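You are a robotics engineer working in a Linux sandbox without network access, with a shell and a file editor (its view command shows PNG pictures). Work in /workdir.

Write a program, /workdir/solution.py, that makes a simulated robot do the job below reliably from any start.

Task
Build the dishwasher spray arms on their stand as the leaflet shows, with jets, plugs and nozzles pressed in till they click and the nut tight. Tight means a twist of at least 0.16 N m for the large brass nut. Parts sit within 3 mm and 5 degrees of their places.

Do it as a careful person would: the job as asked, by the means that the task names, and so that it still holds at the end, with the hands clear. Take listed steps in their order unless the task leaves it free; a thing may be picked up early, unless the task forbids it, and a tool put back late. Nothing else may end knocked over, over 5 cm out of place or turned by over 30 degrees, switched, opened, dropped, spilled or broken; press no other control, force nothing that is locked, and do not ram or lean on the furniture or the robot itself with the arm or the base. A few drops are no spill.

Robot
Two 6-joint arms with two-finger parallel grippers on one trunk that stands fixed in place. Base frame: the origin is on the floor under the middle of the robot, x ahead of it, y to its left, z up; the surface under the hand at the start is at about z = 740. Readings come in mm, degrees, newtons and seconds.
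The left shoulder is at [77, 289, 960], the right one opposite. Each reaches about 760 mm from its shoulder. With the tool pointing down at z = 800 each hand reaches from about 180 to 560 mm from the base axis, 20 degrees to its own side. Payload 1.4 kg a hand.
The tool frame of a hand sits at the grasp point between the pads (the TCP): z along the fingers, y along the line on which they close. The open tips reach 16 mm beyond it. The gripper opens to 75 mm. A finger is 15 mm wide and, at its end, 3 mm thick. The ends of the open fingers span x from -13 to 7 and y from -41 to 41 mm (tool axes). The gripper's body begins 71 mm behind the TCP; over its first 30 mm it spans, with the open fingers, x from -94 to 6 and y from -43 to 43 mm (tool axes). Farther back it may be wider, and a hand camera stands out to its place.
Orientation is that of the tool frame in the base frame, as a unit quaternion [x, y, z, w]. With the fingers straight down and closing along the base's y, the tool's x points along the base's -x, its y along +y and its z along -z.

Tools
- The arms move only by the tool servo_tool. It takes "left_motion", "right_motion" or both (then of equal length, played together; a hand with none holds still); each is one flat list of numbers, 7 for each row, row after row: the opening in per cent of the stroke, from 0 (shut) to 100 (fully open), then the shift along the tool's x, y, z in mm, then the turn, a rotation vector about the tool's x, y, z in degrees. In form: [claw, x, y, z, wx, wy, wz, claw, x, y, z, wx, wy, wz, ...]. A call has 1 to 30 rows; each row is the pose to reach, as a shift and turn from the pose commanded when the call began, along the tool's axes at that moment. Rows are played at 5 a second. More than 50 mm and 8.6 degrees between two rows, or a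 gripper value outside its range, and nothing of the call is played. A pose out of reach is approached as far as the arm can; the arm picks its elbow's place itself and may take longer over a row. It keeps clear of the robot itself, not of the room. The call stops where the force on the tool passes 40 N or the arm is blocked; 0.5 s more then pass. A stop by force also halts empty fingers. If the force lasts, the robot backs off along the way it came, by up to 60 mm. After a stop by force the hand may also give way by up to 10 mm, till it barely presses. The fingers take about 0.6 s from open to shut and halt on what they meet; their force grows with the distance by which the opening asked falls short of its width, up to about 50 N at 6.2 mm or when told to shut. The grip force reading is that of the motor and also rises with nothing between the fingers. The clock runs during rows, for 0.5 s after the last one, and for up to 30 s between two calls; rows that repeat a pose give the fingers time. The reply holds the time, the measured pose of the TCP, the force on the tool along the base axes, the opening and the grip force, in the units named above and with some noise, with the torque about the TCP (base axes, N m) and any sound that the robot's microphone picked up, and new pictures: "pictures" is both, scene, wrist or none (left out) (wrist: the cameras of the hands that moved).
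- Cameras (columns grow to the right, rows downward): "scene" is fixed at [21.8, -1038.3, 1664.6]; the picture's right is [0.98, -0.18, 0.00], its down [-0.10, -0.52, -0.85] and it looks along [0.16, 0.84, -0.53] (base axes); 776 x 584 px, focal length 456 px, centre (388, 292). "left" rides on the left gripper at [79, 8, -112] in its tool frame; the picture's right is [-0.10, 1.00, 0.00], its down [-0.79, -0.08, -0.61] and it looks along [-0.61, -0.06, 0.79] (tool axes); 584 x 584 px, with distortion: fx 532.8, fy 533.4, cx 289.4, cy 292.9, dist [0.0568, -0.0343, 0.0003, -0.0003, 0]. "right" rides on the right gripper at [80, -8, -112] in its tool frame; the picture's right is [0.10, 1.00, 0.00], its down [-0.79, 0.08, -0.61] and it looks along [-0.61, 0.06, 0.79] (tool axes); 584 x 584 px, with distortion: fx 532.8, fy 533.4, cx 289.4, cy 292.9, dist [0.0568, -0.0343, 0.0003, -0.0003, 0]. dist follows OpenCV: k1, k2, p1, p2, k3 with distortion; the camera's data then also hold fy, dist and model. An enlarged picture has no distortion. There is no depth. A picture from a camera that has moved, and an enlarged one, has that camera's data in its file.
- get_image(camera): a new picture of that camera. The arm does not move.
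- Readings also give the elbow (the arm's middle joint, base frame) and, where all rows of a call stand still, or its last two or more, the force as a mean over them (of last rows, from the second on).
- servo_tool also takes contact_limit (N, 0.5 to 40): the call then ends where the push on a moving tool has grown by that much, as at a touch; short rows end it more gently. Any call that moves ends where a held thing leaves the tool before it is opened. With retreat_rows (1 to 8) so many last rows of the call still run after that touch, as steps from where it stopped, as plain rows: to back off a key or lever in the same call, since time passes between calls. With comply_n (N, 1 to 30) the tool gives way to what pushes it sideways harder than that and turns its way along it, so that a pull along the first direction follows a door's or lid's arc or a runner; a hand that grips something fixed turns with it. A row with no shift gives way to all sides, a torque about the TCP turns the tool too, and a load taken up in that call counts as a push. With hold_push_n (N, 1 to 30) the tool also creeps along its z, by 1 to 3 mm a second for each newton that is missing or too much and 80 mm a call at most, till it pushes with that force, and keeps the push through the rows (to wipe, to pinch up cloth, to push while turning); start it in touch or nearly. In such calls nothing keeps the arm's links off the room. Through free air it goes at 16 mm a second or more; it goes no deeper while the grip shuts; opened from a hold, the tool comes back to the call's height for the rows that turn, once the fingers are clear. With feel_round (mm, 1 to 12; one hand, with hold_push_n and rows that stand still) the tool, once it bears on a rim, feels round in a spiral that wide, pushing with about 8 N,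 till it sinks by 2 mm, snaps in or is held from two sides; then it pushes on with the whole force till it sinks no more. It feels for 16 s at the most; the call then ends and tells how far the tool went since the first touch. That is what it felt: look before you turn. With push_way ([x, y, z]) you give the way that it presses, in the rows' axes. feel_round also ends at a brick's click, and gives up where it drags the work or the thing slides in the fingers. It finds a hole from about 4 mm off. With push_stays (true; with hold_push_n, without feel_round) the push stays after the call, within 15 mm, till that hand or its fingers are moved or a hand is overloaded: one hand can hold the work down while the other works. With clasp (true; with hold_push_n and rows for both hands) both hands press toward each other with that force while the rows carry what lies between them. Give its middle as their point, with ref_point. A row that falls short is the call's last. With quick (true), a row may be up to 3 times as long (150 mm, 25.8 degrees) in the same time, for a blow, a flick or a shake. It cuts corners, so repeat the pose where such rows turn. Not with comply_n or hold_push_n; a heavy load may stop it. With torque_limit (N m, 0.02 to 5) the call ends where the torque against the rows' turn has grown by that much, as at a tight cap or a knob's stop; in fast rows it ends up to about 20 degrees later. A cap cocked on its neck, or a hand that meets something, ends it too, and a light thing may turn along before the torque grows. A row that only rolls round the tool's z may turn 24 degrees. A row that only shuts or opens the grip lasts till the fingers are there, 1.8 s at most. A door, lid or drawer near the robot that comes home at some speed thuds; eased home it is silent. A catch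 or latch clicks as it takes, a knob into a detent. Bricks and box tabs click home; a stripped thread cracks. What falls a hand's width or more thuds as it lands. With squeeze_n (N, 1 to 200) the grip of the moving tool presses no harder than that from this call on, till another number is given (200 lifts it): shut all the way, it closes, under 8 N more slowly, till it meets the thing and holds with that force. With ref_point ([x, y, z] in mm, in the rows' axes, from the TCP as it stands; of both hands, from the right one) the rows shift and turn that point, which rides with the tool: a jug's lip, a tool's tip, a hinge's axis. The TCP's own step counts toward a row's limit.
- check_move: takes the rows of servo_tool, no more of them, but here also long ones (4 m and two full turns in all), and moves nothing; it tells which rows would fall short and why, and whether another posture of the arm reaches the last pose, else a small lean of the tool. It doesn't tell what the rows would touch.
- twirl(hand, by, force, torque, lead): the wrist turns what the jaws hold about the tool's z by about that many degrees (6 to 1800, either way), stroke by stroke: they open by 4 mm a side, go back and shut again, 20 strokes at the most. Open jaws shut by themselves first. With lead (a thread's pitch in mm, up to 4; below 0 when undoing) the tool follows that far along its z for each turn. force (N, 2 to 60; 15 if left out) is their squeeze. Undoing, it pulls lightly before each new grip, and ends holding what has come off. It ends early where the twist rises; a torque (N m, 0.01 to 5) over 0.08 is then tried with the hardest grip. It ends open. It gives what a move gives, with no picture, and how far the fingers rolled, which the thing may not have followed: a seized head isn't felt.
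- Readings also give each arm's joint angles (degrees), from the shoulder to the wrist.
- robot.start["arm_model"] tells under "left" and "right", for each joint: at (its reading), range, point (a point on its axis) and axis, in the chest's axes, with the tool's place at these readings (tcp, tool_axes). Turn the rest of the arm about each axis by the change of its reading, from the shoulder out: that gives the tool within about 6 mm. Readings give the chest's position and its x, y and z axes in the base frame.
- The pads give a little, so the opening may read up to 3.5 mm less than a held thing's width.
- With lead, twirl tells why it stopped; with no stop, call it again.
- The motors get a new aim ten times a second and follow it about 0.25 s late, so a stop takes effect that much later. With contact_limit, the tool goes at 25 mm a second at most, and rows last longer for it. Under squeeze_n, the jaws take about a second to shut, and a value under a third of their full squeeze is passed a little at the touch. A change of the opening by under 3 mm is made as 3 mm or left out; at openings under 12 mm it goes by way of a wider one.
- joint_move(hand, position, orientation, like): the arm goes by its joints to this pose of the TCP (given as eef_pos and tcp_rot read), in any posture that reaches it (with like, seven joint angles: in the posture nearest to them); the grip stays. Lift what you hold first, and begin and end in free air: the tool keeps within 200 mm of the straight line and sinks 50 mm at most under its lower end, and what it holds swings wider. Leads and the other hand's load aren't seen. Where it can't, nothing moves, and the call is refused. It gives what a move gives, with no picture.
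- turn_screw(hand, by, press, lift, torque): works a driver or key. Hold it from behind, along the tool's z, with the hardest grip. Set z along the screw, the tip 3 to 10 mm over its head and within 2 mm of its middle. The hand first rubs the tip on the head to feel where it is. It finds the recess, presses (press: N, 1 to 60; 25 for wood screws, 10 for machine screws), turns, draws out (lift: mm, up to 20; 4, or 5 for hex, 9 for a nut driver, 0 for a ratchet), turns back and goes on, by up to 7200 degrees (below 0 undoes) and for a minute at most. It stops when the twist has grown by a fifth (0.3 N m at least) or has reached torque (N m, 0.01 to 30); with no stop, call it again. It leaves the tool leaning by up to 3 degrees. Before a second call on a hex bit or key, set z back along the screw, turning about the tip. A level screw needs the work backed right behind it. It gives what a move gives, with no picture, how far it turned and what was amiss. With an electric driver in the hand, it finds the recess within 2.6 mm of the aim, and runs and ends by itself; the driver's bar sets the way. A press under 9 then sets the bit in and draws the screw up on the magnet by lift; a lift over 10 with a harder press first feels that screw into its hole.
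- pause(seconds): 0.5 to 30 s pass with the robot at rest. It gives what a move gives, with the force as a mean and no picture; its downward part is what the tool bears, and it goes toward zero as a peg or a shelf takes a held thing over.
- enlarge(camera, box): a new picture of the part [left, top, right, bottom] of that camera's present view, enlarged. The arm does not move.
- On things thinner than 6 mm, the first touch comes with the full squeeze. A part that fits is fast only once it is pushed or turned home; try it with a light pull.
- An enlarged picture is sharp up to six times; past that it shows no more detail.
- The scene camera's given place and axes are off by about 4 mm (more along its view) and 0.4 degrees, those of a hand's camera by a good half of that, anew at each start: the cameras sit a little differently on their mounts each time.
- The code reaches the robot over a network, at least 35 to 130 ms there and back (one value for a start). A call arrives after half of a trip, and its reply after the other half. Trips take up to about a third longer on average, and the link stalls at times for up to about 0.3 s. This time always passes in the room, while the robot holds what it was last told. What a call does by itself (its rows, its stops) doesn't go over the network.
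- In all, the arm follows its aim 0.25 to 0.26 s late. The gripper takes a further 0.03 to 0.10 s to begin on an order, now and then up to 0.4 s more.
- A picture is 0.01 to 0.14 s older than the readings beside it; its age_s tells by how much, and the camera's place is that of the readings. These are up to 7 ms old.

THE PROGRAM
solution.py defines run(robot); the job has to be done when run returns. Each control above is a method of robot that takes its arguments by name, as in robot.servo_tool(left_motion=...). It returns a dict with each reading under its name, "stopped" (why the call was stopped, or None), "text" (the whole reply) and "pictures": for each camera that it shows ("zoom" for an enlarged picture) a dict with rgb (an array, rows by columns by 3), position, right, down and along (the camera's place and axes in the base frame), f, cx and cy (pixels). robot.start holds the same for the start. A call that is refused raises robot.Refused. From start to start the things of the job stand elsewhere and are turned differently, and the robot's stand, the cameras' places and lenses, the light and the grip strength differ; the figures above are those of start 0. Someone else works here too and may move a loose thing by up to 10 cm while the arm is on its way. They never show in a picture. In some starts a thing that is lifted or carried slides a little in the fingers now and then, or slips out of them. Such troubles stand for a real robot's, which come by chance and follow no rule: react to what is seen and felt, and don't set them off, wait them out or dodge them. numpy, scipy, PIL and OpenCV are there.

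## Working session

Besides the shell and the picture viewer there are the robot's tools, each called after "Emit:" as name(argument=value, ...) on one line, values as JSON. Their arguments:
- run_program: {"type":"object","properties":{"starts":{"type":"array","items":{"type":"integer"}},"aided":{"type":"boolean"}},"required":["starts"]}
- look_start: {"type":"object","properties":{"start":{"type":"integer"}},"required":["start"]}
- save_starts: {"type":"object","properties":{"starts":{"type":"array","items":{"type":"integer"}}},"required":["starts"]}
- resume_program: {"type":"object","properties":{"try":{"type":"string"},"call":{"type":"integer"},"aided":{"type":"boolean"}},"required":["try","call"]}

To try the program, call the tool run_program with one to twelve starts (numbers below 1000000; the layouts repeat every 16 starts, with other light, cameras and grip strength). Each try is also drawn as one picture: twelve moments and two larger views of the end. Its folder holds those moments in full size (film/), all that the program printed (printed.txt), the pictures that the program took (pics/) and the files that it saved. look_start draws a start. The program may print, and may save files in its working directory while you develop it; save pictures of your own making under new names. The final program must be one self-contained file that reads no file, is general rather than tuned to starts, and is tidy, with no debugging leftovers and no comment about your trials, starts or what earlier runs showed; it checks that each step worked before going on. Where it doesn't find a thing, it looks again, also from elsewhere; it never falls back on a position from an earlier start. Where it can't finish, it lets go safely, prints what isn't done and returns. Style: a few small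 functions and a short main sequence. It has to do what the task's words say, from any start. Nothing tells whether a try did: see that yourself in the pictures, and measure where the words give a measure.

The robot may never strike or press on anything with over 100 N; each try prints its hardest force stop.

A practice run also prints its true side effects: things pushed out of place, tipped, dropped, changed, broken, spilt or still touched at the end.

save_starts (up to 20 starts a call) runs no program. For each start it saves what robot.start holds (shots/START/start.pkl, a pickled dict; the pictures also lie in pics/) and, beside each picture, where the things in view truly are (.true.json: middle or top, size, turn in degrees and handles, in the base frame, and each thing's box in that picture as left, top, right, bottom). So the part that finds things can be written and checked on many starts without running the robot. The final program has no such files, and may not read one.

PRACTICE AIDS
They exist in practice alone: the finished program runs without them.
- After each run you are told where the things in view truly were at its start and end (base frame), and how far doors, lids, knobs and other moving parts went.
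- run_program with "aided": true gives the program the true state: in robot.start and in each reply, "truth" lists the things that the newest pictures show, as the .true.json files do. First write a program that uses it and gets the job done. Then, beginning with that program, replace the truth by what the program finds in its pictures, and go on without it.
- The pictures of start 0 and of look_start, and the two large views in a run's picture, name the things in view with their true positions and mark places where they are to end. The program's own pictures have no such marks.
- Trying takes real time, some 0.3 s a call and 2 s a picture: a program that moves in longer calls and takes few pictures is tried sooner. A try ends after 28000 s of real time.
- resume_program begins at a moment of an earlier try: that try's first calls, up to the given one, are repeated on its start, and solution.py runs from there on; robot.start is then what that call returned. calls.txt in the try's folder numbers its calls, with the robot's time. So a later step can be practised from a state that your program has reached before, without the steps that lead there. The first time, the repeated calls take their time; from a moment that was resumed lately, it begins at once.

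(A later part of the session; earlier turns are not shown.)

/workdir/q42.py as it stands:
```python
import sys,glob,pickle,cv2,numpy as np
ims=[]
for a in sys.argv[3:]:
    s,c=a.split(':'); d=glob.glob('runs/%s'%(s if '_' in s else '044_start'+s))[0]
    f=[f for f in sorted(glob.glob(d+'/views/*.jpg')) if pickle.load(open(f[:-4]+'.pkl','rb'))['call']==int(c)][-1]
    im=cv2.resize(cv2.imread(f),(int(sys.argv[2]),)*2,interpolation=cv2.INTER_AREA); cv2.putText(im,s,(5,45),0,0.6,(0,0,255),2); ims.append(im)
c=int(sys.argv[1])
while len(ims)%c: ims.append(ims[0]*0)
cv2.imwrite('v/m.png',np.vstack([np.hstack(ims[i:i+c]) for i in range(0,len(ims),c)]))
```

```bash
cd /workdir && cat src/g_plan.py src/f_bench.py | grep -v '#D$'
```

```text
# ---------------------------------------------------------------- choosing how to hold things

PINCH = np.array([2.0, 0.0, 11.5])      # where the fingertips hold small things
Goal = collections.namedtuple("Goal", "T leans azimuths heights")
Grasp = collections.namedtuple("Grasp", "cost hand held gap")


def holding(shape, lean):
    """A thing's pose in the tool's frame, when the fingers lean like this against its axis."""
    if shape in PUSH_FITS and abs(lean) < 65 * DEG:
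        return inverse(placed(leaning(0, lean), np.array([-1.2, 0, 14.3]), UP * min(abs(lean) / (20 * DEG) - 1.95, 0.5)))
    depth = PINCH if shape.top < 7.9 else np.array([0, 0, 6])
    return inverse(placed(leaning(0, lean), depth, UP * max(shape.top - 6, 0) / 2 * (abs(lean) < 40 * DEG)))


def squared(shape, held):
    """A pose in the tool's frame as the jaws leave it: in the middle, and square to the pads."""
    if abs(held[1, 2]) > 0.7:
        way = np.array([0, np.sign(held[1, 2]), 0])
        return frame(held[:3, 3] * (1, 0, 1) - way * (shape.top + shape.bottom) / 2, way, held[:3, 0])
    return frame(held[:3, 3] * (1, 0, 1), held[:3, 2] * (1, 0, 1), held[:3, 0])


def width_held(shape, held):
    return shape.top - shape.bottom if abs(held[1, 2]) > 0.7 else shape.width


def tool_poses(thing, lean, wide):
    """The tool poses that take a thing with this lean against its axis, or end to end if lean is None."""
    shape, T = thing.shape, thing.T
    if wide and abs(T[2, 2]) < 0.2:
        skewed = [Thing(shape, pose(thing.place) @ turn(2, skew * DEG) @ pose(axes=T[:3, :3])) for skew in (0, -20, 20)]
        return [tool for other in skewed for tool in tool_poses(other, lean, False)]
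    if lean is None:
        middle = carry(T, UP * (shape.top + shape.bottom) / 2)
        return [placed(leaning(bearing(T[:3, 2]) + side * np.pi / 2, lean * DEG), PINCH, middle)
                for side in (-1, 1) for lean in (0, 20, 38) if abs(T[2, 2]) < 0.2]
    if shape.is_arm:
        roll = np.arcsin(T[2, 1])
        turns = [turn(0, -roll * share) @ turn(2, spin) for spin in (0, np.pi) for share in ((0, 0.4) if abs(roll) > 0.15 else (1,))]
    elif abs(T[2, 2]) > 0.9:
        turns = [turn(2, spin * DEG) for spin in range(0, 360, 15)]
    else:
        turns = [turn(2, bearing(T[2, :3]) + spin * DEG) for spin in (0, 180, 14, -14, 166, 194)]
    poses = [T @ spin @ inverse(holding(shape, lean)) for spin in turns]
    return [tool for tool in poses if tool[2, 2] < -0.55]


class Planner:
    """Weighs the ways to take one thing and to bring it to its goal."""

    def __init__(self, bench, shape, goal):
        self.bench, self.shape, self.goal = bench, shape, goal
        self.onward = {(hand, lean): cost for hand in bench.hands for lean, extra in goal.leans.items()
                       if (cost := extra + self.setting(hand, holding(shape, lean * DEG))[0]) < np.inf}

    def setting(self, hand, held):
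        """The best tool pose that holds the thing upright at the goal, after its cost."""
        room = Room(self.bench.things, hand, self.shape.width + (4 if self.shape in PUSH_FITS else 10))
        if self.shape.is_arm:
            room.balls = np.vstack([room.balls, [ball for ball in held_balls(Thing(self.shape, held)) if norm(ball[:3]) > 50]])
        tools = [self.goal.T @ upright(held, 0, azimuth) for azimuth in self.goal.azimuths]
        return min(((room.cost(tool, self.goal.heights), tool) for tool in tools), key=cheapest)

    def grasps(self, thing, options, least=0.0):
        """For each (hand, lean) that can take the thing as it lies, the best grasp."""
        found, rooms = {}, {}
        for hand, lean in options:
            final = lean is not None and self.shape in PUSH_FITS and abs(lean) < 65
            for tool, (spare, extra) in itertools.product(tool_poses(thing, lean and lean * DEG, least < 0), ((11, 0), (5, 0.5))):
                gap = width_held(self.shape, inverse(tool) @ thing.T) + spare
                if hand.solve(tool, 3 * DEG) is None:
                    continue
                if (hand, gap) not in rooms:
                    rooms[hand, gap] = Room([other for other in self.bench.things if other is not self.subject], hand, gap)
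                for rise in (0,) if final else (0, 1.5, 3):
                    cost = rooms[hand, gap].cost(up(tool, rise), least=least) + extra + 0.2 * rise + 2 * tool[2, 1] ** 2
                    if cost < found.get((hand, lean), (np.inf,))[0]:
                        found[hand, lean] = Grasp(cost, hand, inverse(up(tool, rise)) @ thing.T, gap)
                    if cost < 2:
                        break
        return found

    def direct(self, thing, subject=None):
        """The best grasp that takes the thing straight to the goal; its cost is that of the whole way."""
        self.subject = subject or thing
        ways = [grasp._replace(cost=grasp.cost + self.onward[option]) for option, grasp in self.grasps(thing, self.onward).items()]
        return min(ways, key=cheapest, default=Grasp(np.inf, None, None, 0))

    def detour(self, thing, grasps=None):
        """The best way to lay the thing down elsewhere first: (cost, grasp, the tool's pose there)."""
        self.subject = thing
        options = list(itertools.product(self.bench.hands, [*range(-135, 136, 15), None]))
        grasps = grasps or (self.grasps(thing, options) or self.grasps(thing, options, -2.5)).values()
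        others = [other for other in self.bench.things if other is not thing]
        spots, known, ways = clear_spots(self.bench, others), {}, [(np.inf, None, None)]
        for grasp in sorted(grasps, key=cheapest):
            room, held = Room(others, grasp.hand, grasp.gap), squared(self.shape, grasp.held)
            tried = [way for way in ways[1:] if way[1].hand is grasp.hand]
            if len({id(way[1]) for way in tried}) >= 3 or grasp.cost > min(ways, key=cheapest)[0]:
                continue
            for (index, spot), azimuth in itertools.product(enumerate(spots), range(0, 360, 20)):
                tool, resting = laid_down(self.shape, held, spot, azimuth * DEG)
                cost = np.inf if tool is None else grasp.cost + room.cost(tool)
                if cost < np.inf:
                    key = index, round(bearing(resting[:3, 2]) / (10 * DEG)) * (resting[2, 2] < 0.5), round(resting[2, 2])
                    if key not in known:
                        known[key] = min(self.direct(Thing(self.shape, resting), thing).cost, 9 + abs(spot[1]) / 200)
                    ways.append((cost + known[key], grasp, tool))
        return min(ways, key=cheapest)


def upright(held, place, azimuth):
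    """The tool pose that holds a thing upright at a place, with the fingers in the plane of this azimuth."""
    return pose(place) @ turn(2, azimuth - bearing(inverse(held)[:3, 1]) + np.pi / 2) @ inverse(held)


def laid_down(shape, held, spot, azimuth):
    """The tool pose that lays a held part down on a spot, and the pose that the part comes to rest in."""
    slope = np.arctan2(*(leaning(0, 0) @ held)[[0, 2], 2])
    if abs(held[1, 2]) > 0.7:
        leans = [10 * DEG]
    elif shape in PUSH_FITS:
        leans = [slope - np.sign(slope) * tilt * DEG for tilt in (90, 105)]
    else:
        leans = [slope] + [half_turn(slope)] * (shape is not NUT) + [slope - np.sign(slope) * np.pi / 2] * int(held[2, 2] > 0)
    lean = next((lean for lean in leans if -33 * DEG < lean < 47 * DEG), min(leans, key=abs))
    if abs(lean) > 50 * DEG:
        return None, None
    axes = leaning(azimuth, lean)
    part = pose(spot, (axes @ held)[:3, :3])
    axis = part[:3, 2]
    resting = pose(spot) if abs(axis[2]) > 0.9 else frame(spot, flat(axis), UP)
    part, resting = (up(T, spot[2] - carry(T, shape.cloud)[:, 2].min()) for T in (part, resting))
    return up(part, 1.2) @ inverse(held), resting


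def clear_spots(bench, things):
    """Some level places, well inside the table and apart from each other, where a part can be laid down."""
    corners = np.vstack([carry(thing.T, thing.shape.bodies[0]) for thing in bench.loose(STAND, JET_BOARD, NOZZLE_BOARD, REST)])
    hull = cv2.convexHull(np.float32(corners[:, :2]))
    grid = np.array([(x, y, 0.0) for x in range(240, 700, 12) for y in range(-520, 560, 12)
                     if cv2.pointPolygonTest(hull, (x, y), True) > 24])
    grid[:, 2] = bench.floor(grid)
    room = np.zeros(len(grid))
    for radius in (20, 27, 35, 45):
        level = np.all([abs(bench.floor(grid + step) - grid[:, 2]) < 1 for step in circle(radius, 0, count=20)], axis=0)
        room += level * (room == (radius > 20) * room.max())
    for thing in things:
        if thing.shape in PARTS or thing.shape.is_arm or thing.shape is STAND:
            near = [norm((grid - point)[:, :2]) for point in carry(thing.T, thing.shape.cloud[::4])]
            line = carry(thing.T, np.outer(np.linspace(-1, 1, 21), (thing.shape.radius, 0, 0)))
            room[np.min(near + [norm((grid - point)[:, :2]) - 12 for point in line], axis=0) < 30] = 0
    spots = []
    for index in np.argsort(abs(grid[:, 1]) / 300 - room):
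        if room[index] and all(norm(grid[index] - spot) > 75 for spot in spots):
            spots.append(grid[index])
    return spots[:14]


# ---------------------------------------------------------------- looking about

LARGE = {STAND: 0, RINSE_ARM: 22, WASH_ARM: 25, JET_BOARD: 0, NOZZLE_BOARD: 0}      # heights over the table
LOOKOUTS = [np.array([x, y * side, TABLE]) for side in (-1, 1)
            for x, y in ((560, 70), (340, 70), (340, 270), (380, 450), (560, 440), (580, 270))]


class Bench:
    """The two hands and what is known of the things on the table."""

    def __init__(self, robot):
        self.hands = [Hand(robot, name) for name in ("left", "right")]
        self.hands[1].other, self.hands[0].other = self.hands
        self.table = slab("table", pose((600, 0, TABLE)), 900, 900, -40, 0)
        self.trunk = slab("trunk", pose((0, 0, TABLE)), 160, 470, 0, 165)
        self.leaflet = self.stand = self.home = None        # home: where the stand was found
        self.active = self.hands[0]
        self.things = [self.table, self.trunk]
        self.built = []             # the things that are on the spindle
        self.last_seen = {}         # for each shape, where one went missing

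    def loose(self, *shapes):
        return [thing for thing in self.things if thing.shape in shapes and thing not in self.built]

    def holder(self):
        return next((hand for hand in self.hands if hand.load), None)

    def arms(self):
        return self.built[1:4:2]

    def forget(self, thing):
        self.things.remove(thing)
        self.last_seen[thing.shape] = flat(thing.place) + UP * TABLE

    def floor(self, points):
        """The height of what a small part would lie on at these points."""
        under = [self.table] + self.loose(STAND, JET_BOARD, NOZZLE_BOARD, REST)
        return np.max([thing.top_at(points) for thing in under], axis=0)

    def room(self, hand, *skip, gap=None):
        return Room([thing for thing in self.things if thing not in skip], hand, gap, hand.load)

    def park(self, hand):
        q = np.array([45 * hand.side, -14, 32, 62, 0, 0]) * DEG
        if abs(q - hand.q).max() > 5 * DEG:
            hand.follow(self.room(hand).route(hand.q, q))

    def travel(self, hand, q, gap=None):
        """Moves one hand to a posture, with the other one out of its way; sets its opening where there is room."""
        if q is None:
            raise Trouble(f"the {hand.name} arm cannot reach that far")
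        for each in self.hands:
            each.steady()
        self.park(hand.other)
        self.active = hand
        if gap not in (None, hand.gap):
            for _ in range(3):
                if min(self.room(hand, gap=passing).clearance(hand.q) for passing in np.linspace(hand.gap, gap, 4)) < 6:
                    hand.withdraw()
            hand.gap = gap
        hand.follow(self.room(hand).route(hand.q, q))

    def sight(self, point, distance, aside):
        """A picture from above a point, with the hand turned by about `aside` from straight ahead."""
        ways = []
        for hand, farther in itertools.product(self.hands, (0, 35)):
            spot = carry(hand.mount @ turn(0, 0.27 if hand.load else 0.2), UP * (distance + farther))
            gap = hand.gap if hand.load else STROKE
            bias = farther / 15 + 2 * (hand.side * point[1] < 0) + (0 if not hand.load else 20 if hand.load.shape.is_arm else -2.5)
            for azimuth, lean in itertools.product(np.arange(-90, 91, 22.5) * DEG, np.arange(-35, 46, 10) * DEG):
                q = hand.solve(placed(leaning(bearing(point - hand.base) + azimuth, lean), spot, point), 4 * DEG)
                if q is not None:
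                    ways.append((bias + hand.strain(q) + lean + 0.4 * abs(azimuth - aside * hand.side), hand, q, gap))
        for _, hand, q, gap in sorted(ways, key=cheapest):
            if self.room(hand, gap=gap).clearance(q) > 15:
                self.travel(hand, q, gap)
                return hand.picture()
        raise Trouble("no place was found to look from")

    def unclaimed(self, points):
        """Which of these points lie neither behind the leaflet nor on the stand or a spray arm."""
        local = carry(inverse(self.leaflet.T), points)
        free = (local[:, 2] < -10) | (abs(local[:, 1]) > 260)
        for thing in self.loose(WASH_ARM, RINSE_ARM):
            free &= thing.top_at(points) == 0
        return free

    def hide_known(self, view, margin):
        for thing in self.loose(*PARTS, WASH_ARM, RINSE_ARM) + self.built:
            if view.scale(thing.place) < 40:
                view.hide(thing.shape, thing.T, margin)

    def scan(self, point, aside):
        """Looks down on a point from high up, and notes the small parts that are not yet known."""
        view = self.sight(point, 370, aside)
        for shapes, spot in parts_seen(view):
            self.hide_known(view, 3)
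            if view.shows(spot[None])[0] and self.unclaimed(spot[None])[0]:
                self.identify(view.hand, shapes, spot)
        view.unmask()
        return view

    def identify(self, hand, shapes, spot):
        """Takes a close look at a spot, and notes the parts of these shapes that lie there."""
        view = hand.close_up(spot + circle(37, 0))
        for _ in range(1 if RING in shapes else 3):
            self.hide_known(view, 1.2)
            T, score, shape = max(((*recognise(view, shape, spot), shape) for shape in shapes), key=best_fit)
            if score < (0.42 if shape.colour else 0.34):
                return
            part = Thing(shape, T @ turn(0, np.pi) if shape in (RING, SPACER) and T[2, 2] < 0 else T)
            part.view = view
            self.things.append(part)

    def anchor(self):
        """Puts the parts that were just seen where their pictures show them on the table or a board."""
        for part in self.loose(*PARTS):
            view, part.view = part.view, None
            if view is None:
                continue
            ray, floor = part.place - view.eye, self.floor(part.place[None])[0]
            drop = floor - carry(part.T, part.shape.cloud)[:, 2].min()
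            if abs(drop) > 19 or not self.unclaimed(part.place[None])[0]:
                self.things.remove(part)
            part.T = pose(ray / ray[2] * drop * (abs(drop) < 5)) @ part.T
            for board in self.loose(JET_BOARD, NOZZLE_BOARD):
                T, score = fit([view], board.shape, board.T, near(board.T, (0.5, 0.5, 0.01), (0.003,) * 3), (3.5, 2, 1))
                if score > 0.3:
                    part.T = board.T @ inverse(T) @ part.T

    def locate(self, shape, views):
        """Notes a large thing if these pictures show it."""
        T, score = find_fixture(views, shape, TABLE + LARGE[shape], self.unclaimed)
        if score > 0.25:
            self.things.append(Thing(shape, T))

    def survey(self):
        """Finds the things of the job."""
        unknown, views = slab("not yet seen", self.table.T, 900, 900, 0, 155), []
        self.things = [self.table, self.trunk, self.leaflet, unknown]
        for aside in (1.3, -1.3, 0):
            for point in LOOKOUTS:
                with contextlib.suppress(Trouble):
                    views.append(self.scan(point, aside))
            for shape in LARGE:
                if not self.loose(shape):
                    self.locate(shape, views)
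            if all(self.loose(shape) for shape in LARGE):
                break
        self.things.remove(unknown)
        for shape in (STAND, WASH_ARM, RINSE_ARM):
            if not self.loose(shape):
                raise Trouble(f"the {shape.name} was not found")
        self.stand, steel, green = (self.loose(shape)[0] for shape in (STAND, WASH_ARM, RINSE_ARM))
        self.home = self.stand.place.copy()
        self.things.append(Thing(REST, steel.T @ pose((0, 30 * np.sign(carry(inverse(steel.T), green.place)[1]), -25))))
        self.anchor()

    def search(self, shape):
        """The loose things of this shape; if none is known, looks about till one is found."""
        places, views = [(point, aside) for aside in (-1.3, 0, 1.3) for point in LOOKOUTS], []
        if shape in self.last_seen:
            lost = self.last_seen[shape]
            places[:12] = sorted(places[:12], key=lambda place: norm(place[0] - lost))
            places[:0] = [(lost, 1.0), (lost, -1.0)]
        elif shape.colour in ("blue", "red"):
            places[:12] = places[11::-1]
        for point, aside in places:
            if self.loose(shape):
                break
            try:
                views.append(self.scan(point, aside))
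            except Trouble:
                continue
            if shape in LARGE:
                self.locate(shape, views[-3:])
            self.anchor()
        if not self.loose(shape):
            raise Missing(f"no {shape.name} was found")
        return self.loose(shape)


def leaflet_postures(hand, target):
    """Postures, high over the table, that show the leaflet with every joint at many angles."""
    postures = []
    for x, y, z, roll in ((300, 60, 1120, 0), (330, 260, 1100, 75), (420, 160, 1030, -40), (330, -20, 1020, -80),
                          (430, 10, 1120, 45), (360, 330, 1000, 0), (260, 160, 1060, 100), (400, 230, 1150, -90)):
        eye = np.array([x, y * hand.side, z])
        level = frame(eye, target - eye, np.cross(UP, target - eye))
        rolled = (hand.solve(level @ turn(2, roll * hand.side * share * DEG) @ turn(0, -0.17) @ inverse(hand.mount), 2 * DEG)
                  for share in (1, 0.8, 0.6, 0.3))
        postures += [q for q in rolled if q is not None and hand.pose(q)[2, 3] > 915][:1]
    return sorted(postures, key=lambda q: q[5])


def find_leaflet(bench):
    """Looks at the leaflet from many sides, which also calibrates the arms and their cameras."""
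    views = []
    for y in (110, -120, 300):
        for hand in bench.hands:
            bench.park(hand.other)
            for q in leaflet_postures(hand, np.array([760, y, 860])):
                hand.follow(hand.sweep(q))
                views.append(hand.picture())
        if found := calibrate(bench.hands, views):
            (_, normal), spots = found
            bench.leaflet = slab("leaflet", frame(np.median(spots, 0), normal, UP), 190, 260, -3, 20)
            bench.things.append(bench.leaflet)
            return
    raise Trouble("the leaflet was not found")
```

```bash
cd /workdir && grep -v '#D$' src/a_core.py | sed -n '150,402p'; cat q46.py; cat src/x2.py src/x0.py; cat rp.py
```

```text
def joints_for(base, T):
    """The joint angles that give this tool pose; None where it is too far away."""
    wrist = carry(T, (-44, 0, -166.3)) - base
    yaw = bearing(wrist)
    R = turn(2, -yaw) @ T
    side, pitch = np.arcsin(np.clip(R[1, 2], -1, 1)), np.arctan2(-R[2, 2], R[0, 2])
    rest = (turn(1, pitch) @ turn(2, side)).T @ R
    r, z = norm(wrist[:2]) - 20 - 74 * np.cos(pitch), wrist[2] + 74 * np.sin(pitch)
    upper, fore = 264, np.hypot(245, 60)
    cosine = (r * r + z * z - upper ** 2 - fore ** 2) / (2 * upper * fore)
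    if abs(cosine) > 1:
        return None
    bend = np.arccos(cosine)
    shoulder = np.arctan2(r, z) - np.arctan2(fore * np.sin(bend), upper + fore * cosine)
    elbow = bend - np.arctan2(245, 60)
    return np.array([yaw, shoulder, elbow, pitch - shoulder - elbow, side, np.arctan2(rest[2, 1], rest[1, 1])])


def camera_pose(picture):
    return frame(picture["position"], picture["along"], picture["right"])


class Hand:
    """One arm, steered joint by joint, so that the joints' friction can be made up for."""

    def __init__(self, robot, name):
        self.robot, self.name, self.side = robot, name, 1 if name == "left" else -1
        model = robot.start["arm_model"][name]
        chest = np.array(robot.start["chest position"]) * UP
        self.origin = self.base = flat(model["point"][0]) + chest.round(-1)
        axes = np.array(model["tool_axes"])
        tool = frame(np.array(model["tcp"]) + self.base * UP, axes[2], axes[0])
        self.given_mount = inverse(tool) @ camera_pose(robot.start["pictures"][name])
        self.mount, self.lens = self.given_mount, robot.start["pictures"][name]
        self.offsets = np.zeros(6)          # true joint angles less their readings
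        self.slack = np.zeros(6)            # where each joint lies in its play, from -1 to 1
        self.friction = np.ones((2, 6))     # learnt factors on the dead bands, backward and forward
        self.gap, self.squeeze, self.sounds = STROKE, 200, ""
        self.load = self.taken = None       # the held thing, and how and where it was taken
        self.shunned = []                   # postures in which something went wrong
        self.other, self.adrift = None, False       # adrift: a stop has changed the commanded pose
        self.read = None
        self.take(robot.start)
        self.aim = self.sent = self.read

    def take(self, reply):
        a = np.array(reply[self.name + "_joint angles"]) * DEG
        q = np.array([-self.side * a[0], a[1], a[3] - np.pi / 2, a[4],
                      self.side * (a[5] - np.pi / 2), -self.side * a[6]])
        miss = reply[self.name + "_eef_pos"] - links(self.origin, q)[-1][:3, 3]
        J = self.jacobian(q)[:3]
        read = q + J.T @ np.linalg.solve(J @ J.T + 5000 * np.eye(3), miss)
        if self.read is not None:
            self.slack = np.clip(self.slack - (read - self.read) / PLAY, -1, 1)
        self.read, self.opening, self.reply = read, reply[self.name + "_opening"], reply

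    def bend(self, read, slack):
        """What the hand's weight and the gears' play add to the joints' readings."""
        levers = -self.jacobian(read, (-35, 0, -105))[2]
        loaded = np.tanh(levers / 23) * (0, 0, 0, 0.8, 0.8, 0.8)
        return SAG * levers + PLAY * (loaded + (1 - abs(loaded)) * slack)

    @property
    def q(self):
        return self.read + self.offsets + self.bend(self.read, self.slack)

    def pose(self, q=None):
        return links(self.base, self.q if q is None else q)[-1]

    def where(self, point):
        return carry(self.pose(), point)

    def jacobian(self, q, point=(0, 0, 0)):
        frames = np.array(links(self.base, q))
        axes = frames[np.arange(6), :3, JOINT_AXES]
        return np.vstack([np.cross(axes, carry(frames[6], point) - frames[:6, :3, 3]).T, axes.T])

    def solve(self, T, margin=0.0):
        q = joints_for(self.base, T)
        return q if q is not None and self.leeway(q).min() >= margin else None

    def leeway(self, q):
        return np.minimum(q - self.offsets - LIMITS[0], LIMITS[1] - q + self.offsets)

    def strain(self, q):
        """Grows as the joints near their limits and as the arm stretches out."""
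        return np.sum(np.exp(-self.leeway(q) / (7 * DEG))) + np.exp((q[2] + 55 * DEG) / (-7 * DEG))

    def band(self, q, ways):
        """How far the aim has to lead each joint before it moves the given way."""
        reach = norm((links(self.base, q)[3][:3, 3] - self.base)[:2])
        width = np.array([0.33, 0.25 + 0.0036 * reach, 0.95, 1.2, 1.0, 0.75]) * DEG
        return ways * width * np.where(ways > 0, self.friction[1], self.friction[0])

    def play(self, aims, **limits):
        """Sends the motors along these aims (as joint readings), raised so that they bear the load."""
        aims, weight = list(aims), self.load.shape.weight if self.load else 0
        while aims:
            origin, rows = inverse(self.pose(self.sent)), [np.zeros(6)]
            while aims and len(rows) <= 30 and norm(rows[-1][3:]) < 160:
                for share in 0.8 ** np.arange(30):
                    aim = self.aim + (aims[0] - self.aim) * share
                    self.sent = aim + self.jacobian(aim)[2] * weight / STIFFNESS
                    step = origin @ self.pose(self.sent)
                    row = np.r_[step[:3, 3], rotvec(step) / DEG]
                    if norm((row - rows[-1])[:3]) < 46 and norm((row - rows[-1])[3:]) < 8.2:
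                        break
                rows.append(row)
                self.aim = aims.pop(0) if share == 1 else aim
            motion = [float(x) for row in rows[1:] for x in (self.gap / STROKE * 100, *row)]
            self.take(self.robot.servo_tool(**{self.name + "_motion": motion}, squeeze_n=self.squeeze, **limits))
            self.sounds += str(self.reply.get("heard", ""))
            if self.reply["stopped"]:
                self.aim = self.sent = self.read
                self.adrift = self.other.adrift = True
                raise Stopped(f"the {self.name} arm was {self.reply['stopped']}")
            if "out of reach" in self.reply["text"]:
                self.restart()

    def restart(self):
        """Makes the present pose the commanded one, after rows that fell short or were stopped."""
        position, orientation, angles = (self.reply[self.name + key] for key in ("_eef_pos", "_tcp_rot", "_joint angles"))
        self.aim = self.sent = self.read
        self.take(self.robot.joint_move(hand=self.name, position=position, orientation=orientation, like=angles))
        self.adrift = False

    def steady(self):
        if self.adrift:
            with contextlib.suppress(self.robot.Refused):
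                self.restart()

    def follow(self, path, **limits):
        """Moves along a list of true joint angles, with the aim led by the friction."""
        if any(q is None for q in path):
            raise Trouble(f"the {self.name} arm cannot reach that far")
        before, slack, ways, aims = self.q, self.slack, np.zeros(6), []
        for start, end in zip([before] + list(path), path):
            ways = np.where(abs(end - start) > 0.06 * DEG, np.sign(end - start), ways)
            slack = np.clip(slack - (end - start) / (0.2 * DEG), -1, 1)
            aims.append(end - self.offsets - self.bend(end - self.offsets, slack) + 0.9 * self.band(end, ways))
        self.play(aims + aims[-1:], **limits)
        self.slack = np.where(np.ptp([before, *path], axis=0) > 1.5 * DEG, slack, self.slack)
        if len(path) > 2:
            lag = (self.aim - self.read) / (self.band(self.q, ways) + 1e-9)
            for j in np.nonzero((ways * (path[-1] - path[max(-5, -len(path))]) > 1.5 * DEG) & (abs(lag - 1) < 0.6))[0]:
                self.friction[int(ways[j] > 0), j] *= 1 + 0.15 * (lag[j] - 1)

    def sweep(self, goal, start=None, pace=40):
        """A path that is straight in the joints and eases out at its end."""
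        start = self.q if start is None else start
        speeds = self.jacobian((start + goal) / 2) @ (goal - start)
        count = int(max(norm(speeds[:3]) / pace, norm(speeds[3:]) / (7 * DEG))) + 1
        shares = [*np.arange(1, count) / count, 1 - 0.4 / count, 1 - 0.1 / count, 1]
        return [start + (goal - start) * share for share in shares]

    def glide(self, T, pace=12):
        """Moves the tool straight to this pose."""
        begin = self.pose()
        step, spin = T[:3, 3] - begin[:3, 3], rotvec(inverse(begin) @ T)
        count = int(max(norm(step) / pace, norm(spin) / (5 * DEG))) + 2
        self.follow([self.solve(pose(step * share) @ begin @ twist([0, 0, 0, *spin * share]), -3 * DEG)
                     for share in np.arange(1, count + 1) / count])

    def slide(self, shift):
        self.glide(pose(shift) @ self.pose())

    def withdraw(self):
        """Draws the fingers up and back, as far as the arm's reach allows."""
        back = -self.pose()[:3, 2]
        for distance, way in itertools.product((45, 25), unit([UP + back, UP, back, UP - heading(self.q[0])])):
            if self.solve(pose(way * distance) @ self.pose(), -2 * DEG) is not None:
                return self.slide(way * distance)

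    def grip(self, gap, squeeze=None, rows=5):
        self.gap, self.squeeze = min(gap, STROKE), squeeze or self.squeeze
        self.play([self.read.copy()] * rows)

    def arc(self, point):
        """The way in which a point of the tool sinks when only the shoulder turns."""
        return unit(self.jacobian(self.q, point)[:3, 1])

    def settle(self, T, point, within=0.5, free=None, slack=2.0, angle=1.5 * DEG, tries=10):
        """Creeps till a point of the tool is where T puts it, moving as few joints as will do.

        Along the direction `free` the point may be off by `slack`. Gives the distance that is left.
        """
        weights = np.diag([1.0] * 3 + [0.6 * within / angle] * 3)
        if free is not None:
            weights[:3, :3] -= (1 - 0.7 * within / slack) * np.outer(free, free)
        choices = np.array(list(itertools.product((0, 1), repeat=6))[1:])
        pushing = np.zeros(6)
        for attempt in range(tries + 1):
            now = self.pose()
            miss = weights @ np.r_[carry(T, point) - carry(now, point), rotvec(T @ inverse(now))]
            if max(norm(miss[:3]), 0.6 * norm(miss[3:])) < within or attempt == tries:
                return norm(miss[:3])
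            J = weights @ self.jacobian(self.q, point)
            masked = J * choices[:, None, :]
            steps = np.linalg.pinv(masked) @ miss * choices
            scatter = (norm(J.T) * np.where(pushing, 0.07, 0.12) * DEG) ** 2
            step = steps[np.argmin(norm(miss - steps @ J.T) ** 2 + choices @ scatter)]
            ways, before = np.sign(step), self.read
            step += self.bend(before, self.slack) - self.bend(before, np.where(ways, -ways, self.slack))
            fresh = before + 0.8 * (step + self.band(self.q, ways))
            onward = self.aim + ways * np.maximum(0.8 * abs(step), 0.09 * DEG)
            lead = np.where(ways == pushing, onward, fresh) - before
            resting = np.clip(self.aim - before, *(self.band(self.q, np.full(6, s * 0.4)) for s in (-1, 1)))
            bound = abs(step) + 1.7 * abs(self.band(self.q, ways))
            self.play([before + np.where(ways == 0, resting, np.clip(lead, -bound, bound))])
            pushing = ways

    def sink(self, point, depth):
        """Lowers a point of the tool by the shoulder alone, with a force of a few newtons at most."""
        start, lever = self.read, -self.jacobian(self.q, point)[2, 1]
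        shoulder = np.eye(6)[1]
        lead = self.band(self.q, shoulder)
        self.play([start + lead * 0.8] + [start + lead + shoulder * depth / lever * s for s in (0.4, 0.7, 1, 1)])

    def descend(self, point, targets):
        """Goes on from sinking: leads a point of the tool down through these targets, by the shoulder and the elbow."""
        def step(target):
            return np.r_[0, np.linalg.pinv(self.jacobian(self.q, point)[:3, 1:3]) @ (target - self.where(point)), 0, 0, 0]

        ways = np.sign(step(targets[-1]))
        aim = np.where(np.arange(6) == 2, self.read + 0.9 * self.band(self.q, ways), self.aim)
        for target in targets:
            onward = ways * np.maximum(ways * step(target), 0)
            self.play([aim + onward * share for share in (0, 0.5, 1, 1)])
            aim = self.aim

    def push(self, point, force, travel=1.0, rows=4):
        """Presses with this force at a point of the tool, which may move on by `travel`."""
        J = self.jacobian(self.q, point)
        step = np.linalg.solve(J, np.r_[unit(force), 0, 0, 0])
        lead = self.band(self.q, np.clip(step / (0.03 * DEG), -1, 1)) * 0.7 + step * travel
        goal = self.read + lead + J[:3].T @ force / STIFFNESS
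        self.play([self.aim + (goal - self.aim) * min(1, (i + 1) / rows) for i in range(rows + 1)])

    def picture(self, box=None):
        if box is None:
            return View(self, self.robot.get_image(camera=self.name)["pictures"][self.name])
        return View(self, self.robot.enlarge(camera=self.name, box=[int(x) for x in box])["pictures"]["zoom"])

    def close_up(self, points):
        """An enlarged picture that shows these points."""
        local = carry(inverse(self.pose() @ self.mount), points)
        pixels = local[:, :2] / np.maximum(local[:, 2:], 1) * self.lens["f"] + (self.lens["cx"], self.lens["cy"])
        size = self.lens["rgb"].shape[0]
        half = np.clip(np.ptp(pixels, axis=0).max() / 2, size / 11, size / 2 - 1)
        middle = np.clip((pixels.min(0) + pixels.max(0)) / 2, half, size - half)
        return self.picture([*(middle - half), *(middle + half)])


exec(open('/workdir/rp.py').read())
d=glob.glob('/workdir/runs/044_start81*')[0]; R=FakeRobot(d)
B,_=restore(R,d+'/cp_21.pkl'); R.i=_state['base']
for h in B.hands:
    h.reply=dict(h.reply)
for t in B.things: t.suspect=False
S={'gap':8.7,'n':0}
def play(self,aims,**lim):
    aims=list(aims); S['n']+=1
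    if len(aims)>30 and lim: print('LONG',len(aims))
    if self.gap==0: self.opening=30.0 if not self.load else width_held(self.load.shape,self.load.T)-1
    else: self.opening=self.gap
    if self.squeeze==25 and len(aims)>8:
        S['gap']-=0.45
        if S['gap']<0 and lim:
            S['gap']=0; self.reply['stopped']='the torque grew'; self.adrift=True; self.read=self.goalq[len(self.goalq)//3]-self.offsets; raise Stopped('x')
    self.aim=self.sent=aims[-1]
Hand.play=play
def follow(self,path,**lim):
    if any(q is None for q in path): raise Trouble('reach')
    self.goalq=path; self.play(path+path[-1:],**lim); self.read=path[-1]-self.offsets-self.bend(path[-1]-self.offsets,self.slack)
Hand.follow=follow
def settle(self,T,*a,**k):
    self.follow([self.solve(T,-5*DEG)]); return 0.2
Hand.settle=settle
def sink(self,p,d): self.slide(-UP*d)
Hand.sink=sink
def restart(self): self.adrift=False; print('restart')
Hand.restart=restart
def refit(*a): pass
def refit_load(*a): _state['view']=type('V',(),{'load':None})
def spindle_end(bench,hand): return bench.stand.place
def measure_nut(bench,hand,middle): print('measure',S['gap']); return middle,S['gap']
set_nut(B); print(S, [t.shape.name for t in B.built]); tighten(B); print(S)
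def run(robot):
    rb = Rec(robot, LIMIT)
    try:
        if RESUME:
            bench, first = restore(rb, RESUME)
            for hand in bench.hands:
                hand.take(rb.start)
        else:
            bench, first = Bench(rb), 0
        for index, (name, *step) in enumerate(STEPS):
            if index < first or index >= LAST or index in SKIP: continue
            note('=====', index, name, 'cpu', int(time.process_time()))
            if not persist(bench, *step):
                if step[0] not in (press_in, line_up): raise Trouble('gave up')
                note('GIVEN UP', name); persist(bench, clear_hands)
            checkpoint((bench, index + 1), '%02d' % (index + 1))
        persist(bench, clear_hands); note('DONE')
    except (Exception, KeyboardInterrupt) as e:
        import traceback; note('FAILED', traceback.format_exc()[-900:])
    signal.alarm(0)
    pickle.dump([(n, {a: b for a, b in k.items()}, {a: b for a, b in o.items() if a != 'text'}) for n, k, o in LOG], open('log.pkl', 'wb'))
LIMIT, RESUME, LAST, TROUBLES, SKIP = 7000, None, 99, 14, ()
exec(open('/workdir/dl.py').read())
import json
TROUBLES=99
class Done(BaseException): pass
class FakeRobot:
    class Refused(Exception): pass
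    def __init__(s,d):
        s.L=pickle.load(open(d+'/log.pkl','rb')); fs=sorted(glob.glob(d+'/pics/*.png'),key=lambda f:int(os.path.basename(f).split('_')[0]))[3:]
        s.pic=dict(zip([i for i,x in enumerate(s.L) if x[0] in('get_image','enlarge')],fs)); s.stop=len(s.L)
    def call(s,n,k):
        if s.i>=s.stop: raise Done
        m,k0,o=s.L[s.i]
        if m!=n: print('DIVERGED at',s.i+1,m,n); raise Done
        o=dict(o,text='')
        if s.i in s.pic:
            f=s.pic[s.i]; p=json.load(open(f[:-4]+'.json')); p['rgb']=cv2.imread(f)[...,::-1].copy(); o['pictures']={f[:-4].split('_')[-1]:p}
        s.i+=1; LOG.append((n,k,o)); return o
    def servo_tool(s,**k): return s.call('servo_tool',k)
    def get_image(s,**k): return s.call('get_image',k)
    def joint_move(s,**k): return s.call('joint_move',k)
    def enlarge(s,**k): return s.call('enlarge',k)
def note(*a): print('[%d]'%R.i,*[np.round(x,2) if isinstance(x,(float,np.floating)) else x for x in a])
def show(*a,**k): pass
def keep(v,*a): return v
def replay(run,step,stop=None,cp=None):
    global R,B
    d=glob.glob('/workdir/runs/%s*'%run)[0]; R=FakeRobot(d)
    f=[f for f in sorted(glob.glob(d+'/cp_*.pkl')) if int(f[-6:-4])<=step][-1]
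    B,_=restore(R,f); R.i=_state['base']; R.stop=stop or R.stop
    try: persist(B,*STEPS[step][1:])
    except Done: pass
    return B
```

```bash
cd /workdir && d=$(ls -d runs/046_start104*); grep -n '===== 1[5-9]' $d/printed.txt; awk '/===== 1[5-8]/{c++} {print}' $d/printed.txt | tail -n 130 | grep -v 'cands\|colours' | cut -c1-170 | head -90; grep -n 'NOZZLE\b.*=\|^JET\b\|^PLUG\|^RINSE_ARM\|^WASH_ARM' -A3 src/c_fit.py | head -60
```

```text
Trouble: the left arm cannot reach that far.
Trouble: the green rinse arm cannot be turned.
Trouble: the green rinse arm cannot be turned.
Trouble: the green rinse arm cannot be turned.
Trouble: the green rinse arm cannot be turned.
Trouble: the green rinse arm cannot be turned.
Trouble: the green rinse arm cannot be turned.
Trouble: the green rinse arm cannot be turned.
Trouble: the green rinse arm cannot be turned.
Trouble: the green rinse arm was not seen on the stand.
Trouble: the green rinse arm was not seen on the stand.
Trouble: the green rinse arm was not seen on the stand.
Trouble: the green rinse arm was not seen on the stand.
Trouble: the green rinse arm was not seen on the stand.
Trouble: the green rinse arm was not seen on the stand.
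270:JET = push_fit("blue jet", "blue", 7.99, 4, 9, 2.98)
271:PLUG = push_fit("red plug", "red", 10.99, 6, 9, 0)
272:NOZZLE = push_fit("yellow nozzle", "yellow", 7.03, 3, 8, 1.5)
273-SPACER = sleeve("orange spacer", "orange", 13.97, 15)
274-RING = sleeve("white ring", None, 17.97, 5)
275-NUT = Shape("brass nut", "brass", [turned((15.6, -3.45), (15.6, 7.5)), turned((11.45, -7.5), (11.45, -3.45))],
--
281:WASH_ARM = spray_arm("steel wash arm", None, 300, 34, 11, 20, 2.3,
282-                     [(42, 4.5, JET), (74, 4.5, JET), (106, 4.5, JET), (136, 6.5, PLUG)])
283:RINSE_ARM = spray_arm("green rinse arm", "green", 270, 21.85, 8, 16, 0.6, [(60, 3.6, NOZZLE), (120, 3.6, NOZZLE)])
284-JET_BOARD = board("jet board", [(-59, 82, 6.8, (-25, 25)), (1, 122, 4.8, (-45, 0, 45)), (61, 122, 4.8, (-45, 0, 45))])
285-NOZZLE_BOARD = board("nozzle board", [(61, 166, 3.7, (-67.5, -22.5, 22.5, 67.5))])
286-REST = Shape("arm rest", None, [block(155, 50, 0, 8)] + [block(3, 48, 8, 14) + (x, 0, 0) for x in (-90, 90)])
```

```bash
cd /workdir && d=$(ls -d runs/046_start104*); ls $d | tr '\n' ' '; sed -n 252,269p src/c_fit.py; cat q48.py; timeout 200 python q48.py 046_start104 18 900 2>&1 | grep -v 'cands\|colours' | cut -c1-170 | tail -50
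```

```text
calls.txt cp_01.pkl cp_02.pkl cp_03.pkl cp_04.pkl cp_05.pkl cp_06.pkl cp_07.pkl cp_08.pkl cp_09.pkl cp_10.pkl cp_11.pkl cp_12.pkl cp_13.pkl cp_14.pkl cp_15.pkl cp_16.pkl cp_17.pkl cp_18.pkl cp_19.pkl film film.png log.pkl notes.txt pics printed.txt solution.py views     rims = [(loop + hole + UP * 6, 1, kind) for loop, facing, kind in part.rims if facing > 0]
    return Shape(arm.name, arm.colour, arm.bodies + [part.bodies[0] + hole + UP * 6], arm.rims + rims, 1, arm.width,
                 [entry for entry in arm.holes if entry[0][0] != hole[0]], [*arm.inserts, (hole, part)])


def colours_shown(view, arm, T):
    """For each part in a spray arm, how much of its top shows in its colour where this pose puts it."""
    tops = [(view.pixels(carry(T, hole + circle(part.radius - 3, 12))), part.colour) for hole, part in arm.inserts]
    return [tint(sample(view.smooth, pixels[None]), colour).mean() for pixels, colour in tops]


def board(name, bars):
    """Bars are (place across the board, length, the holes' radius, the holes' places)."""
    rims = [(circle(radius, 20, x) + (0, y, 0), 1, "hole") for y, _, radius, places in bars for x in places]
    bodies = [block(100, 95, 0, 8)] + [block(length / 2, 12, 8, 20, y) for y, length, _, _ in bars]
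    return Shape(name, None, bodies, rims + [(body[[1, 3, 7, 5]], 1, "any") for body in bodies])


exec(open('/workdir/rp.py').read())
import sys
_n=note
def note(*a):
    if a[0] in('load','cands','spindle','nut down','nut over','TROUBLE'): _n(*a)
replay(sys.argv[1],int(sys.argv[2]),int(sys.argv[3]))
[777] load yellow nozzle [0.57 0.21 8.75] [-0.08  0.21 -3.13] [ 0.17 -3.07  0.01] 0.6 1 13.0
[799] load yellow nozzle [ 0.05 -0.15 13.27] [ 0.94 -0.15 -1.62] [0.31 0.22 0.26] 0.71 1 12.7
[801] load yellow nozzle [ 0.07 -0.15 13.22] [ 0.03  0.   -0.05] [ 0.05  0.01 -0.03] 0.71 1 12.2
[803] load yellow nozzle [ 0.78 -0.1  12.12] [ 0.71  0.05 -1.11] [0.21 0.49 0.29] 0.68 1 12.2
[808] load yellow nozzle [ 0.8  -0.12 12.17] [ 0.02 -0.02  0.05] [-0.01  0.53  0.08] 0.69 1 12.2
[813] load yellow nozzle [ 0.98 -0.14 11.8 ] [ 0.18 -0.02 -0.37] [ 0.26 -0.58  0.26] 0.66 1 12.2
[817] load yellow nozzle [ 1.14 -0.09 11.54] [ 0.16  0.05 -0.26] [-0.22 -0.06 -0.24] 0.64 1 12.2
[822] load yellow nozzle [ 1.05 -0.1  11.67] [-0.09 -0.    0.12] [-0.09 -0.02 -0.04] 0.65 1 12.2
[828] load yellow nozzle [ 1.03 -0.04 11.73] [-0.02  0.05  0.06] [-0.29  0.17 -0.27] 0.65 1 12.2
[837] load yellow nozzle [ 1.15 -0.07 13.33] [-0.64 -0.07  2.37] [ 0.55 -1.26  0.64] 0.72 1 12.2
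[844] load yellow nozzle [ 1.68 -0.04 12.49] [ 0.53  0.03 -0.84] [-0.09  0.26 -0.12] 0.63 1 12.2
[853] load yellow nozzle [ 0.94 -0.05 13.54] [-2.81 -0.05  2.57] [-0.72 -5.34 -1.02] 0.72 1 12.2
[860] load yellow nozzle [ 1.24 -0.03 13.05] [ 0.29  0.02 -0.49] [0.27 0.18 0.27] 0.61 1 12.2
Trouble: the left arm cannot reach that far.
[860] TROUBLE the left arm cannot reach that far 
Trouble: the green rinse arm cannot be turned.
[874] TROUBLE the green rinse arm cannot be turned 
Trouble: the green rinse arm cannot be turned.
[885] TROUBLE the green rinse arm cannot be turned 
Trouble: the green rinse arm cannot be turned.
[896] TROUBLE the green rinse arm cannot be turned 
```

```bash
cd /workdir && d=$(ls -d runs/046_start104*); awk -F'[][]' '$2>=765 && $2<=862' $d/notes.txt | grep -v 'cands\|colours' | cut -c1-190; sed -n 236,250p src/c_fit.py; python q42.py 3 500 046_start104:822 046_start104:828 046_start104:837 046_start104:844 046_start104:853 046_start104:860
```

```text
[78 402s] identify blue jet [625.15 411.16 753.31] [-0.32  0.95 -0.04] 0.74
[81 411s] identify blue jet [681.33 377.17 746.38] [-0.12 -0.99 -0.01] 0.76
[82 415s] identify blue jet [460.82 380.47 747.55] [ 0.51  0.86 -0.  ] 0.79
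[82 427s] locate stand [657.9  105.87 739.91] 0.28
[82 430s] locate green rinse arm [422.35  55.65 765.76] 0.53
[82 431s] locate steel wash arm [487.39  49.93 764.51] 0.55
[82 432s] locate jet board [567.33 331.77 739.37] 0.64
[82 433s] locate nozzle board [628.67 356.15 739.98] 0.25
[82 433s] anchor red plug [577.19 255.83 763.06] 3.23 [ 2.13 -0.16  0.  ] 0.45
[82 433s] anchor blue jet [539.22 298.56 755.97] 1.4 [-0.46  0.99  0.  ] 0.86
[82 434s] anchor red plug [478.88 262.83 762.47] 1.45 [-1.67  0.63  0.  ] 0.65
[82 434s] anchor blue jet [507.92 409.79 755.38] -0.43 [-1.49  0.55 -0.  ] 0.93
[82 434s] anchor blue jet [623.01 410.85 756.12] 2.82 [-0.02  0.41 -0.  ] 0.91
[82 434s] anchor blue jet [681.56 376.84 746.38] 9.62 [ 0.23 -0.33 -0.  ] 0.78
[82 434s] anchor blue jet [459.37 380.75 747.99] 0.44 [-1.35  0.51  0.  ] 0.53
[82 435s] CHECKPOINT 02 call 82
[82 435s] ===== 2 drawing the stand within reach cpu 70
[85 444s] draw 3.0 [-0.81  0.2  -0.32] [17.7, -3.3, 0.2] 13.5
[86 446s] draw 4.5 [-1.15 -0.51 -0.65] [19.5, -3.0, 0.1] 13.5
[774 2817s] placed right 1.58 [-2.13 -0.07 -0.02]
[775 2819s] gripped right 1.58 13.0 [-1.94 -0.07 -0.01]
[777 2823s] load yellow nozzle [0.57 0.21 8.75] [-0.08  0.21 -3.13] [ 0.17 -3.07  0.01] 0.6 1 13.0
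[782 2835s] identify yellow nozzle [456.76  20.98 756.5 ] [-0.18  0.98  0.01] 0.73
[782 2835s] direct yellow nozzle [456.47  22.47 754.65] 1.43 left
[785 2845s] refit yellow nozzle [457.34  19.41 753.51] [ 0.87 -3.06 -1.14] [-0.41 -0.94 -0.2 ] 0.81
[796 2857s] placed left 0.68 [0.89 0.21 0.69]
[797 2859s] gripped left 0.68 12.7 [ 0.58 -0.2   0.82]
[799 2863s] load yellow nozzle [ 0.05 -0.15 13.27] [ 0.94 -0.15 -1.62] [0.31 0.22 0.26] 0.71 1 12.7
[799 2863s] setting left 1.14
[799 2863s] held -46.67 [ 1.52 -0.15 -1.29]
[801 2867s] load yellow nozzle [ 0.07 -0.15 13.22] [ 0.03  0.   -0.05] [ 0.05  0.01 -0.03] 0.71 1 12.2
[801 2867s] setting left 1.16
[801 2867s] held -46.66 [ 1.55 -0.15 -1.34]
[803 2879s] load yellow nozzle [ 0.78 -0.1  12.12] [ 0.71  0.05 -1.11] [0.21 0.49 0.29] 0.68 1 12.2
[803 2880s] measure [ 6.23 -1.3  21.9 ] [7.86 0.61] [ 2.81  0.58 -2.5 ] 132.0 0.63
[803 2880s] landing 10.16 22.51
[808 2896s] load yellow nozzle [ 0.8  -0.12 12.17] [ 0.02 -0.02  0.05] [-0.01  0.53  0.08] 0.69 1 12.2
[808 2897s] measure [-2.26 -1.1   5.74] [8.56 0.7 ] [ 2.33  0.75 -2.49] 132.0 0.64
[808 2897s] landing 1.26 6.42
[813 2910s] load yellow nozzle [ 0.98 -0.14 11.8 ] [ 0.18 -0.02 -0.37] [ 0.26 -0.58  0.26] 0.66 1 12.2
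[813 2911s] measure [-1.18 -0.23  3.88] [ 8.51 -0.03] [ 2.53  0.6  -2.41] 132.0 0.62
[813 2911s] landing 0.25 4.68
[816 2928s] descended [-2.33 -0.35 -3.55] [-8.2, 6.4, 1.5]
[817 2929s] load yellow nozzle [ 1.14 -0.09 11.54] [ 0.16  0.05 -0.26] [-0.22 -0.06 -0.24] 0.64 1 12.2
[817 2931s] miss [-8.52 -0.14  0.72] [ 4.79 -1.95] [-0.55 -0.14 -4.65] 0.64
[822 2951s] load yellow nozzle [ 1.05 -0.1  11.67] [-0.09 -0.    0.12] [-0.09 -0.02 -0.04] 0.65 1 12.2
[822 2954s] miss [0.33 0.14 0.67] [ 4.4  -2.54] [-0.47 -0.8  -4.72] 0.64
[823 2969s] push 7 [-1.52 -2.13 -6.16] [-1.9, 1.7, 8.5] 12.2
[824 2975s] push 13 [ -2.09  -2.89 -12.23] [-0.5, -0.5, 12.3] 12.2
[825 2980s] push 17 [ -2.31  -2.75 -14.76] [-5.4, 4.4, 18.4] 12.2
[826 2986s] push 21 [ -2.55  -2.81 -16.73] [-2.4, 1.8, 22.9] 12.2
[828 2994s] load yellow nozzle [ 1.03 -0.04 11.73] [-0.02  0.05  0.06] [-0.29  0.17 -0.27] 0.65 1 12.2
[828 2997s] miss [ 0.22 -0.14 -5.3 ] [ 5.85 -2.39] [-0.1  -1.1  -8.74] 0.65
[837 3028s] load yellow nozzle [ 1.15 -0.07 13.33] [-0.64 -0.07  2.37] [ 0.55 -1.26  0.64] 0.72 1 12.2
[839 3037s] push 7 [-0.38 -1.03 -4.62] [1.7, -1.9, 7.8] 12.2
[840 3042s] push 13 [-0.99 -1.35 -7.76] [-0.4, -0.3, 14.1] 12.2
[841 3046s] push 17 [-1.28 -1.41 -9.87] [-1.5, 0.6, 18.6] 12.2
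[842 3052s] STOP stopped in row 5 (left hand): the arm was blocked (hand on something outside); the commanded pose is now the measured one
[842 3052s] TEXT stopped in row 5 (left hand): the arm was blocked (hand on something outside); the commanded pose is now the measured one
[842 3052s] push 21 [ 0.06  0.66 -5.38] [1.6, -1.7, 2.8] 12.2
[844 3058s] load yellow nozzle [ 1.68 -0.04 12.49] [ 0.53  0.03 -0.84] [-0.09  0.26 -0.12] 0.63 1 12.2
[844 3063s] miss [ 0.13 -0.04 -5.1 ] [ 5.69 -2.33] [ 0.12 -3.56 -8.36] 0.65
[853 3095s] load yellow nozzle [ 0.94 -0.05 13.54] [-2.81 -0.05  2.57] [-0.72 -5.34 -1.02] 0.72 1 12.2
[855 3103s] push 7 [-0.21 -0.78 -4.18] [-0.2, -0.3, 10.1] 12.2
[856 3108s] push 13 [-0.41 -0.47 -7.33] [0.0, -1.5, 17.1] 12.2
[857 3113s] push 17 [-1.05 -1.21 -9.1 ] [-1.9, 0.9, 20.7] 12.2
[858 3120s] STOP stopped in row 5 (left hand): the arm was blocked (hand on something outside); the commanded pose is now the measured one
[858 3120s] TEXT stopped in row 5 (left hand): the arm was blocked (hand on something outside); the commanded pose is now the measured one
[858 3120s] push 21 [ 0.72  1.09 -3.65] [1.0, -2.8, 3.7] 12.2
[860 3125s] load yellow nozzle [ 1.24 -0.03 13.05] [ 0.29  0.02 -0.49] [0.27 0.18 0.27] 0.61 1 12.2
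[860 3129s] miss [-0.05  0.04 -5.69] [ 5.7  -2.46] [ 0.15 -2.75 -8.56] 0.65
[860 3129s] TROUBLE the left arm cannot reach that far 
    return Shape(name, colour, [body], rims)


def spray_arm(name, colour, length, width, half, hub, weight, holes):
    """Holes are (place along the bar, radius, the part that belongs there)."""
    holes = [(way * x, radius, part) for x, radius, part in holes for way in (-1, 1)]
    face = half - 4
    rims = [(circle(radius, face, x), 1, "hole") for x, radius, _ in holes]
    rims += [(circle(hub, half), 1, "any"), (circle(9, half), 1, "hole"),
             (block(length / 2, width / 2, face, face)[[0, 2, 6, 4]], 1, "any")]
    bodies = [block(length / 2, width / 2, -half, face), turned((hub, -half), (hub, half))]
    return Shape(name, colour, bodies, rims, 1, 2 * hub, [(np.array([x, 0, face]), part) for x, _, part in holes], weight=weight)


def filled(arm, hole, part):Traceback (most recent call last):
  File "/workdir/q42.py", line 5, in <module>
    f=[f for f in sorted(glob.glob(d+'/views/*.jpg')) if pickle.load(open(f[:-4]+'.pkl','rb'))['call']==int(c)][-1]
      ~~~~~~~~~~~~~~~~~~~~~~~~~~~~~~~~~~~~~~~~~~~~~~~~~~~~~~~~~~~~~~~~~~~~~~~~~~~~~~~~~~~~~~~~~~~~~~~~~~~~~~~~~^^^^
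IndexError: list index out of range
```

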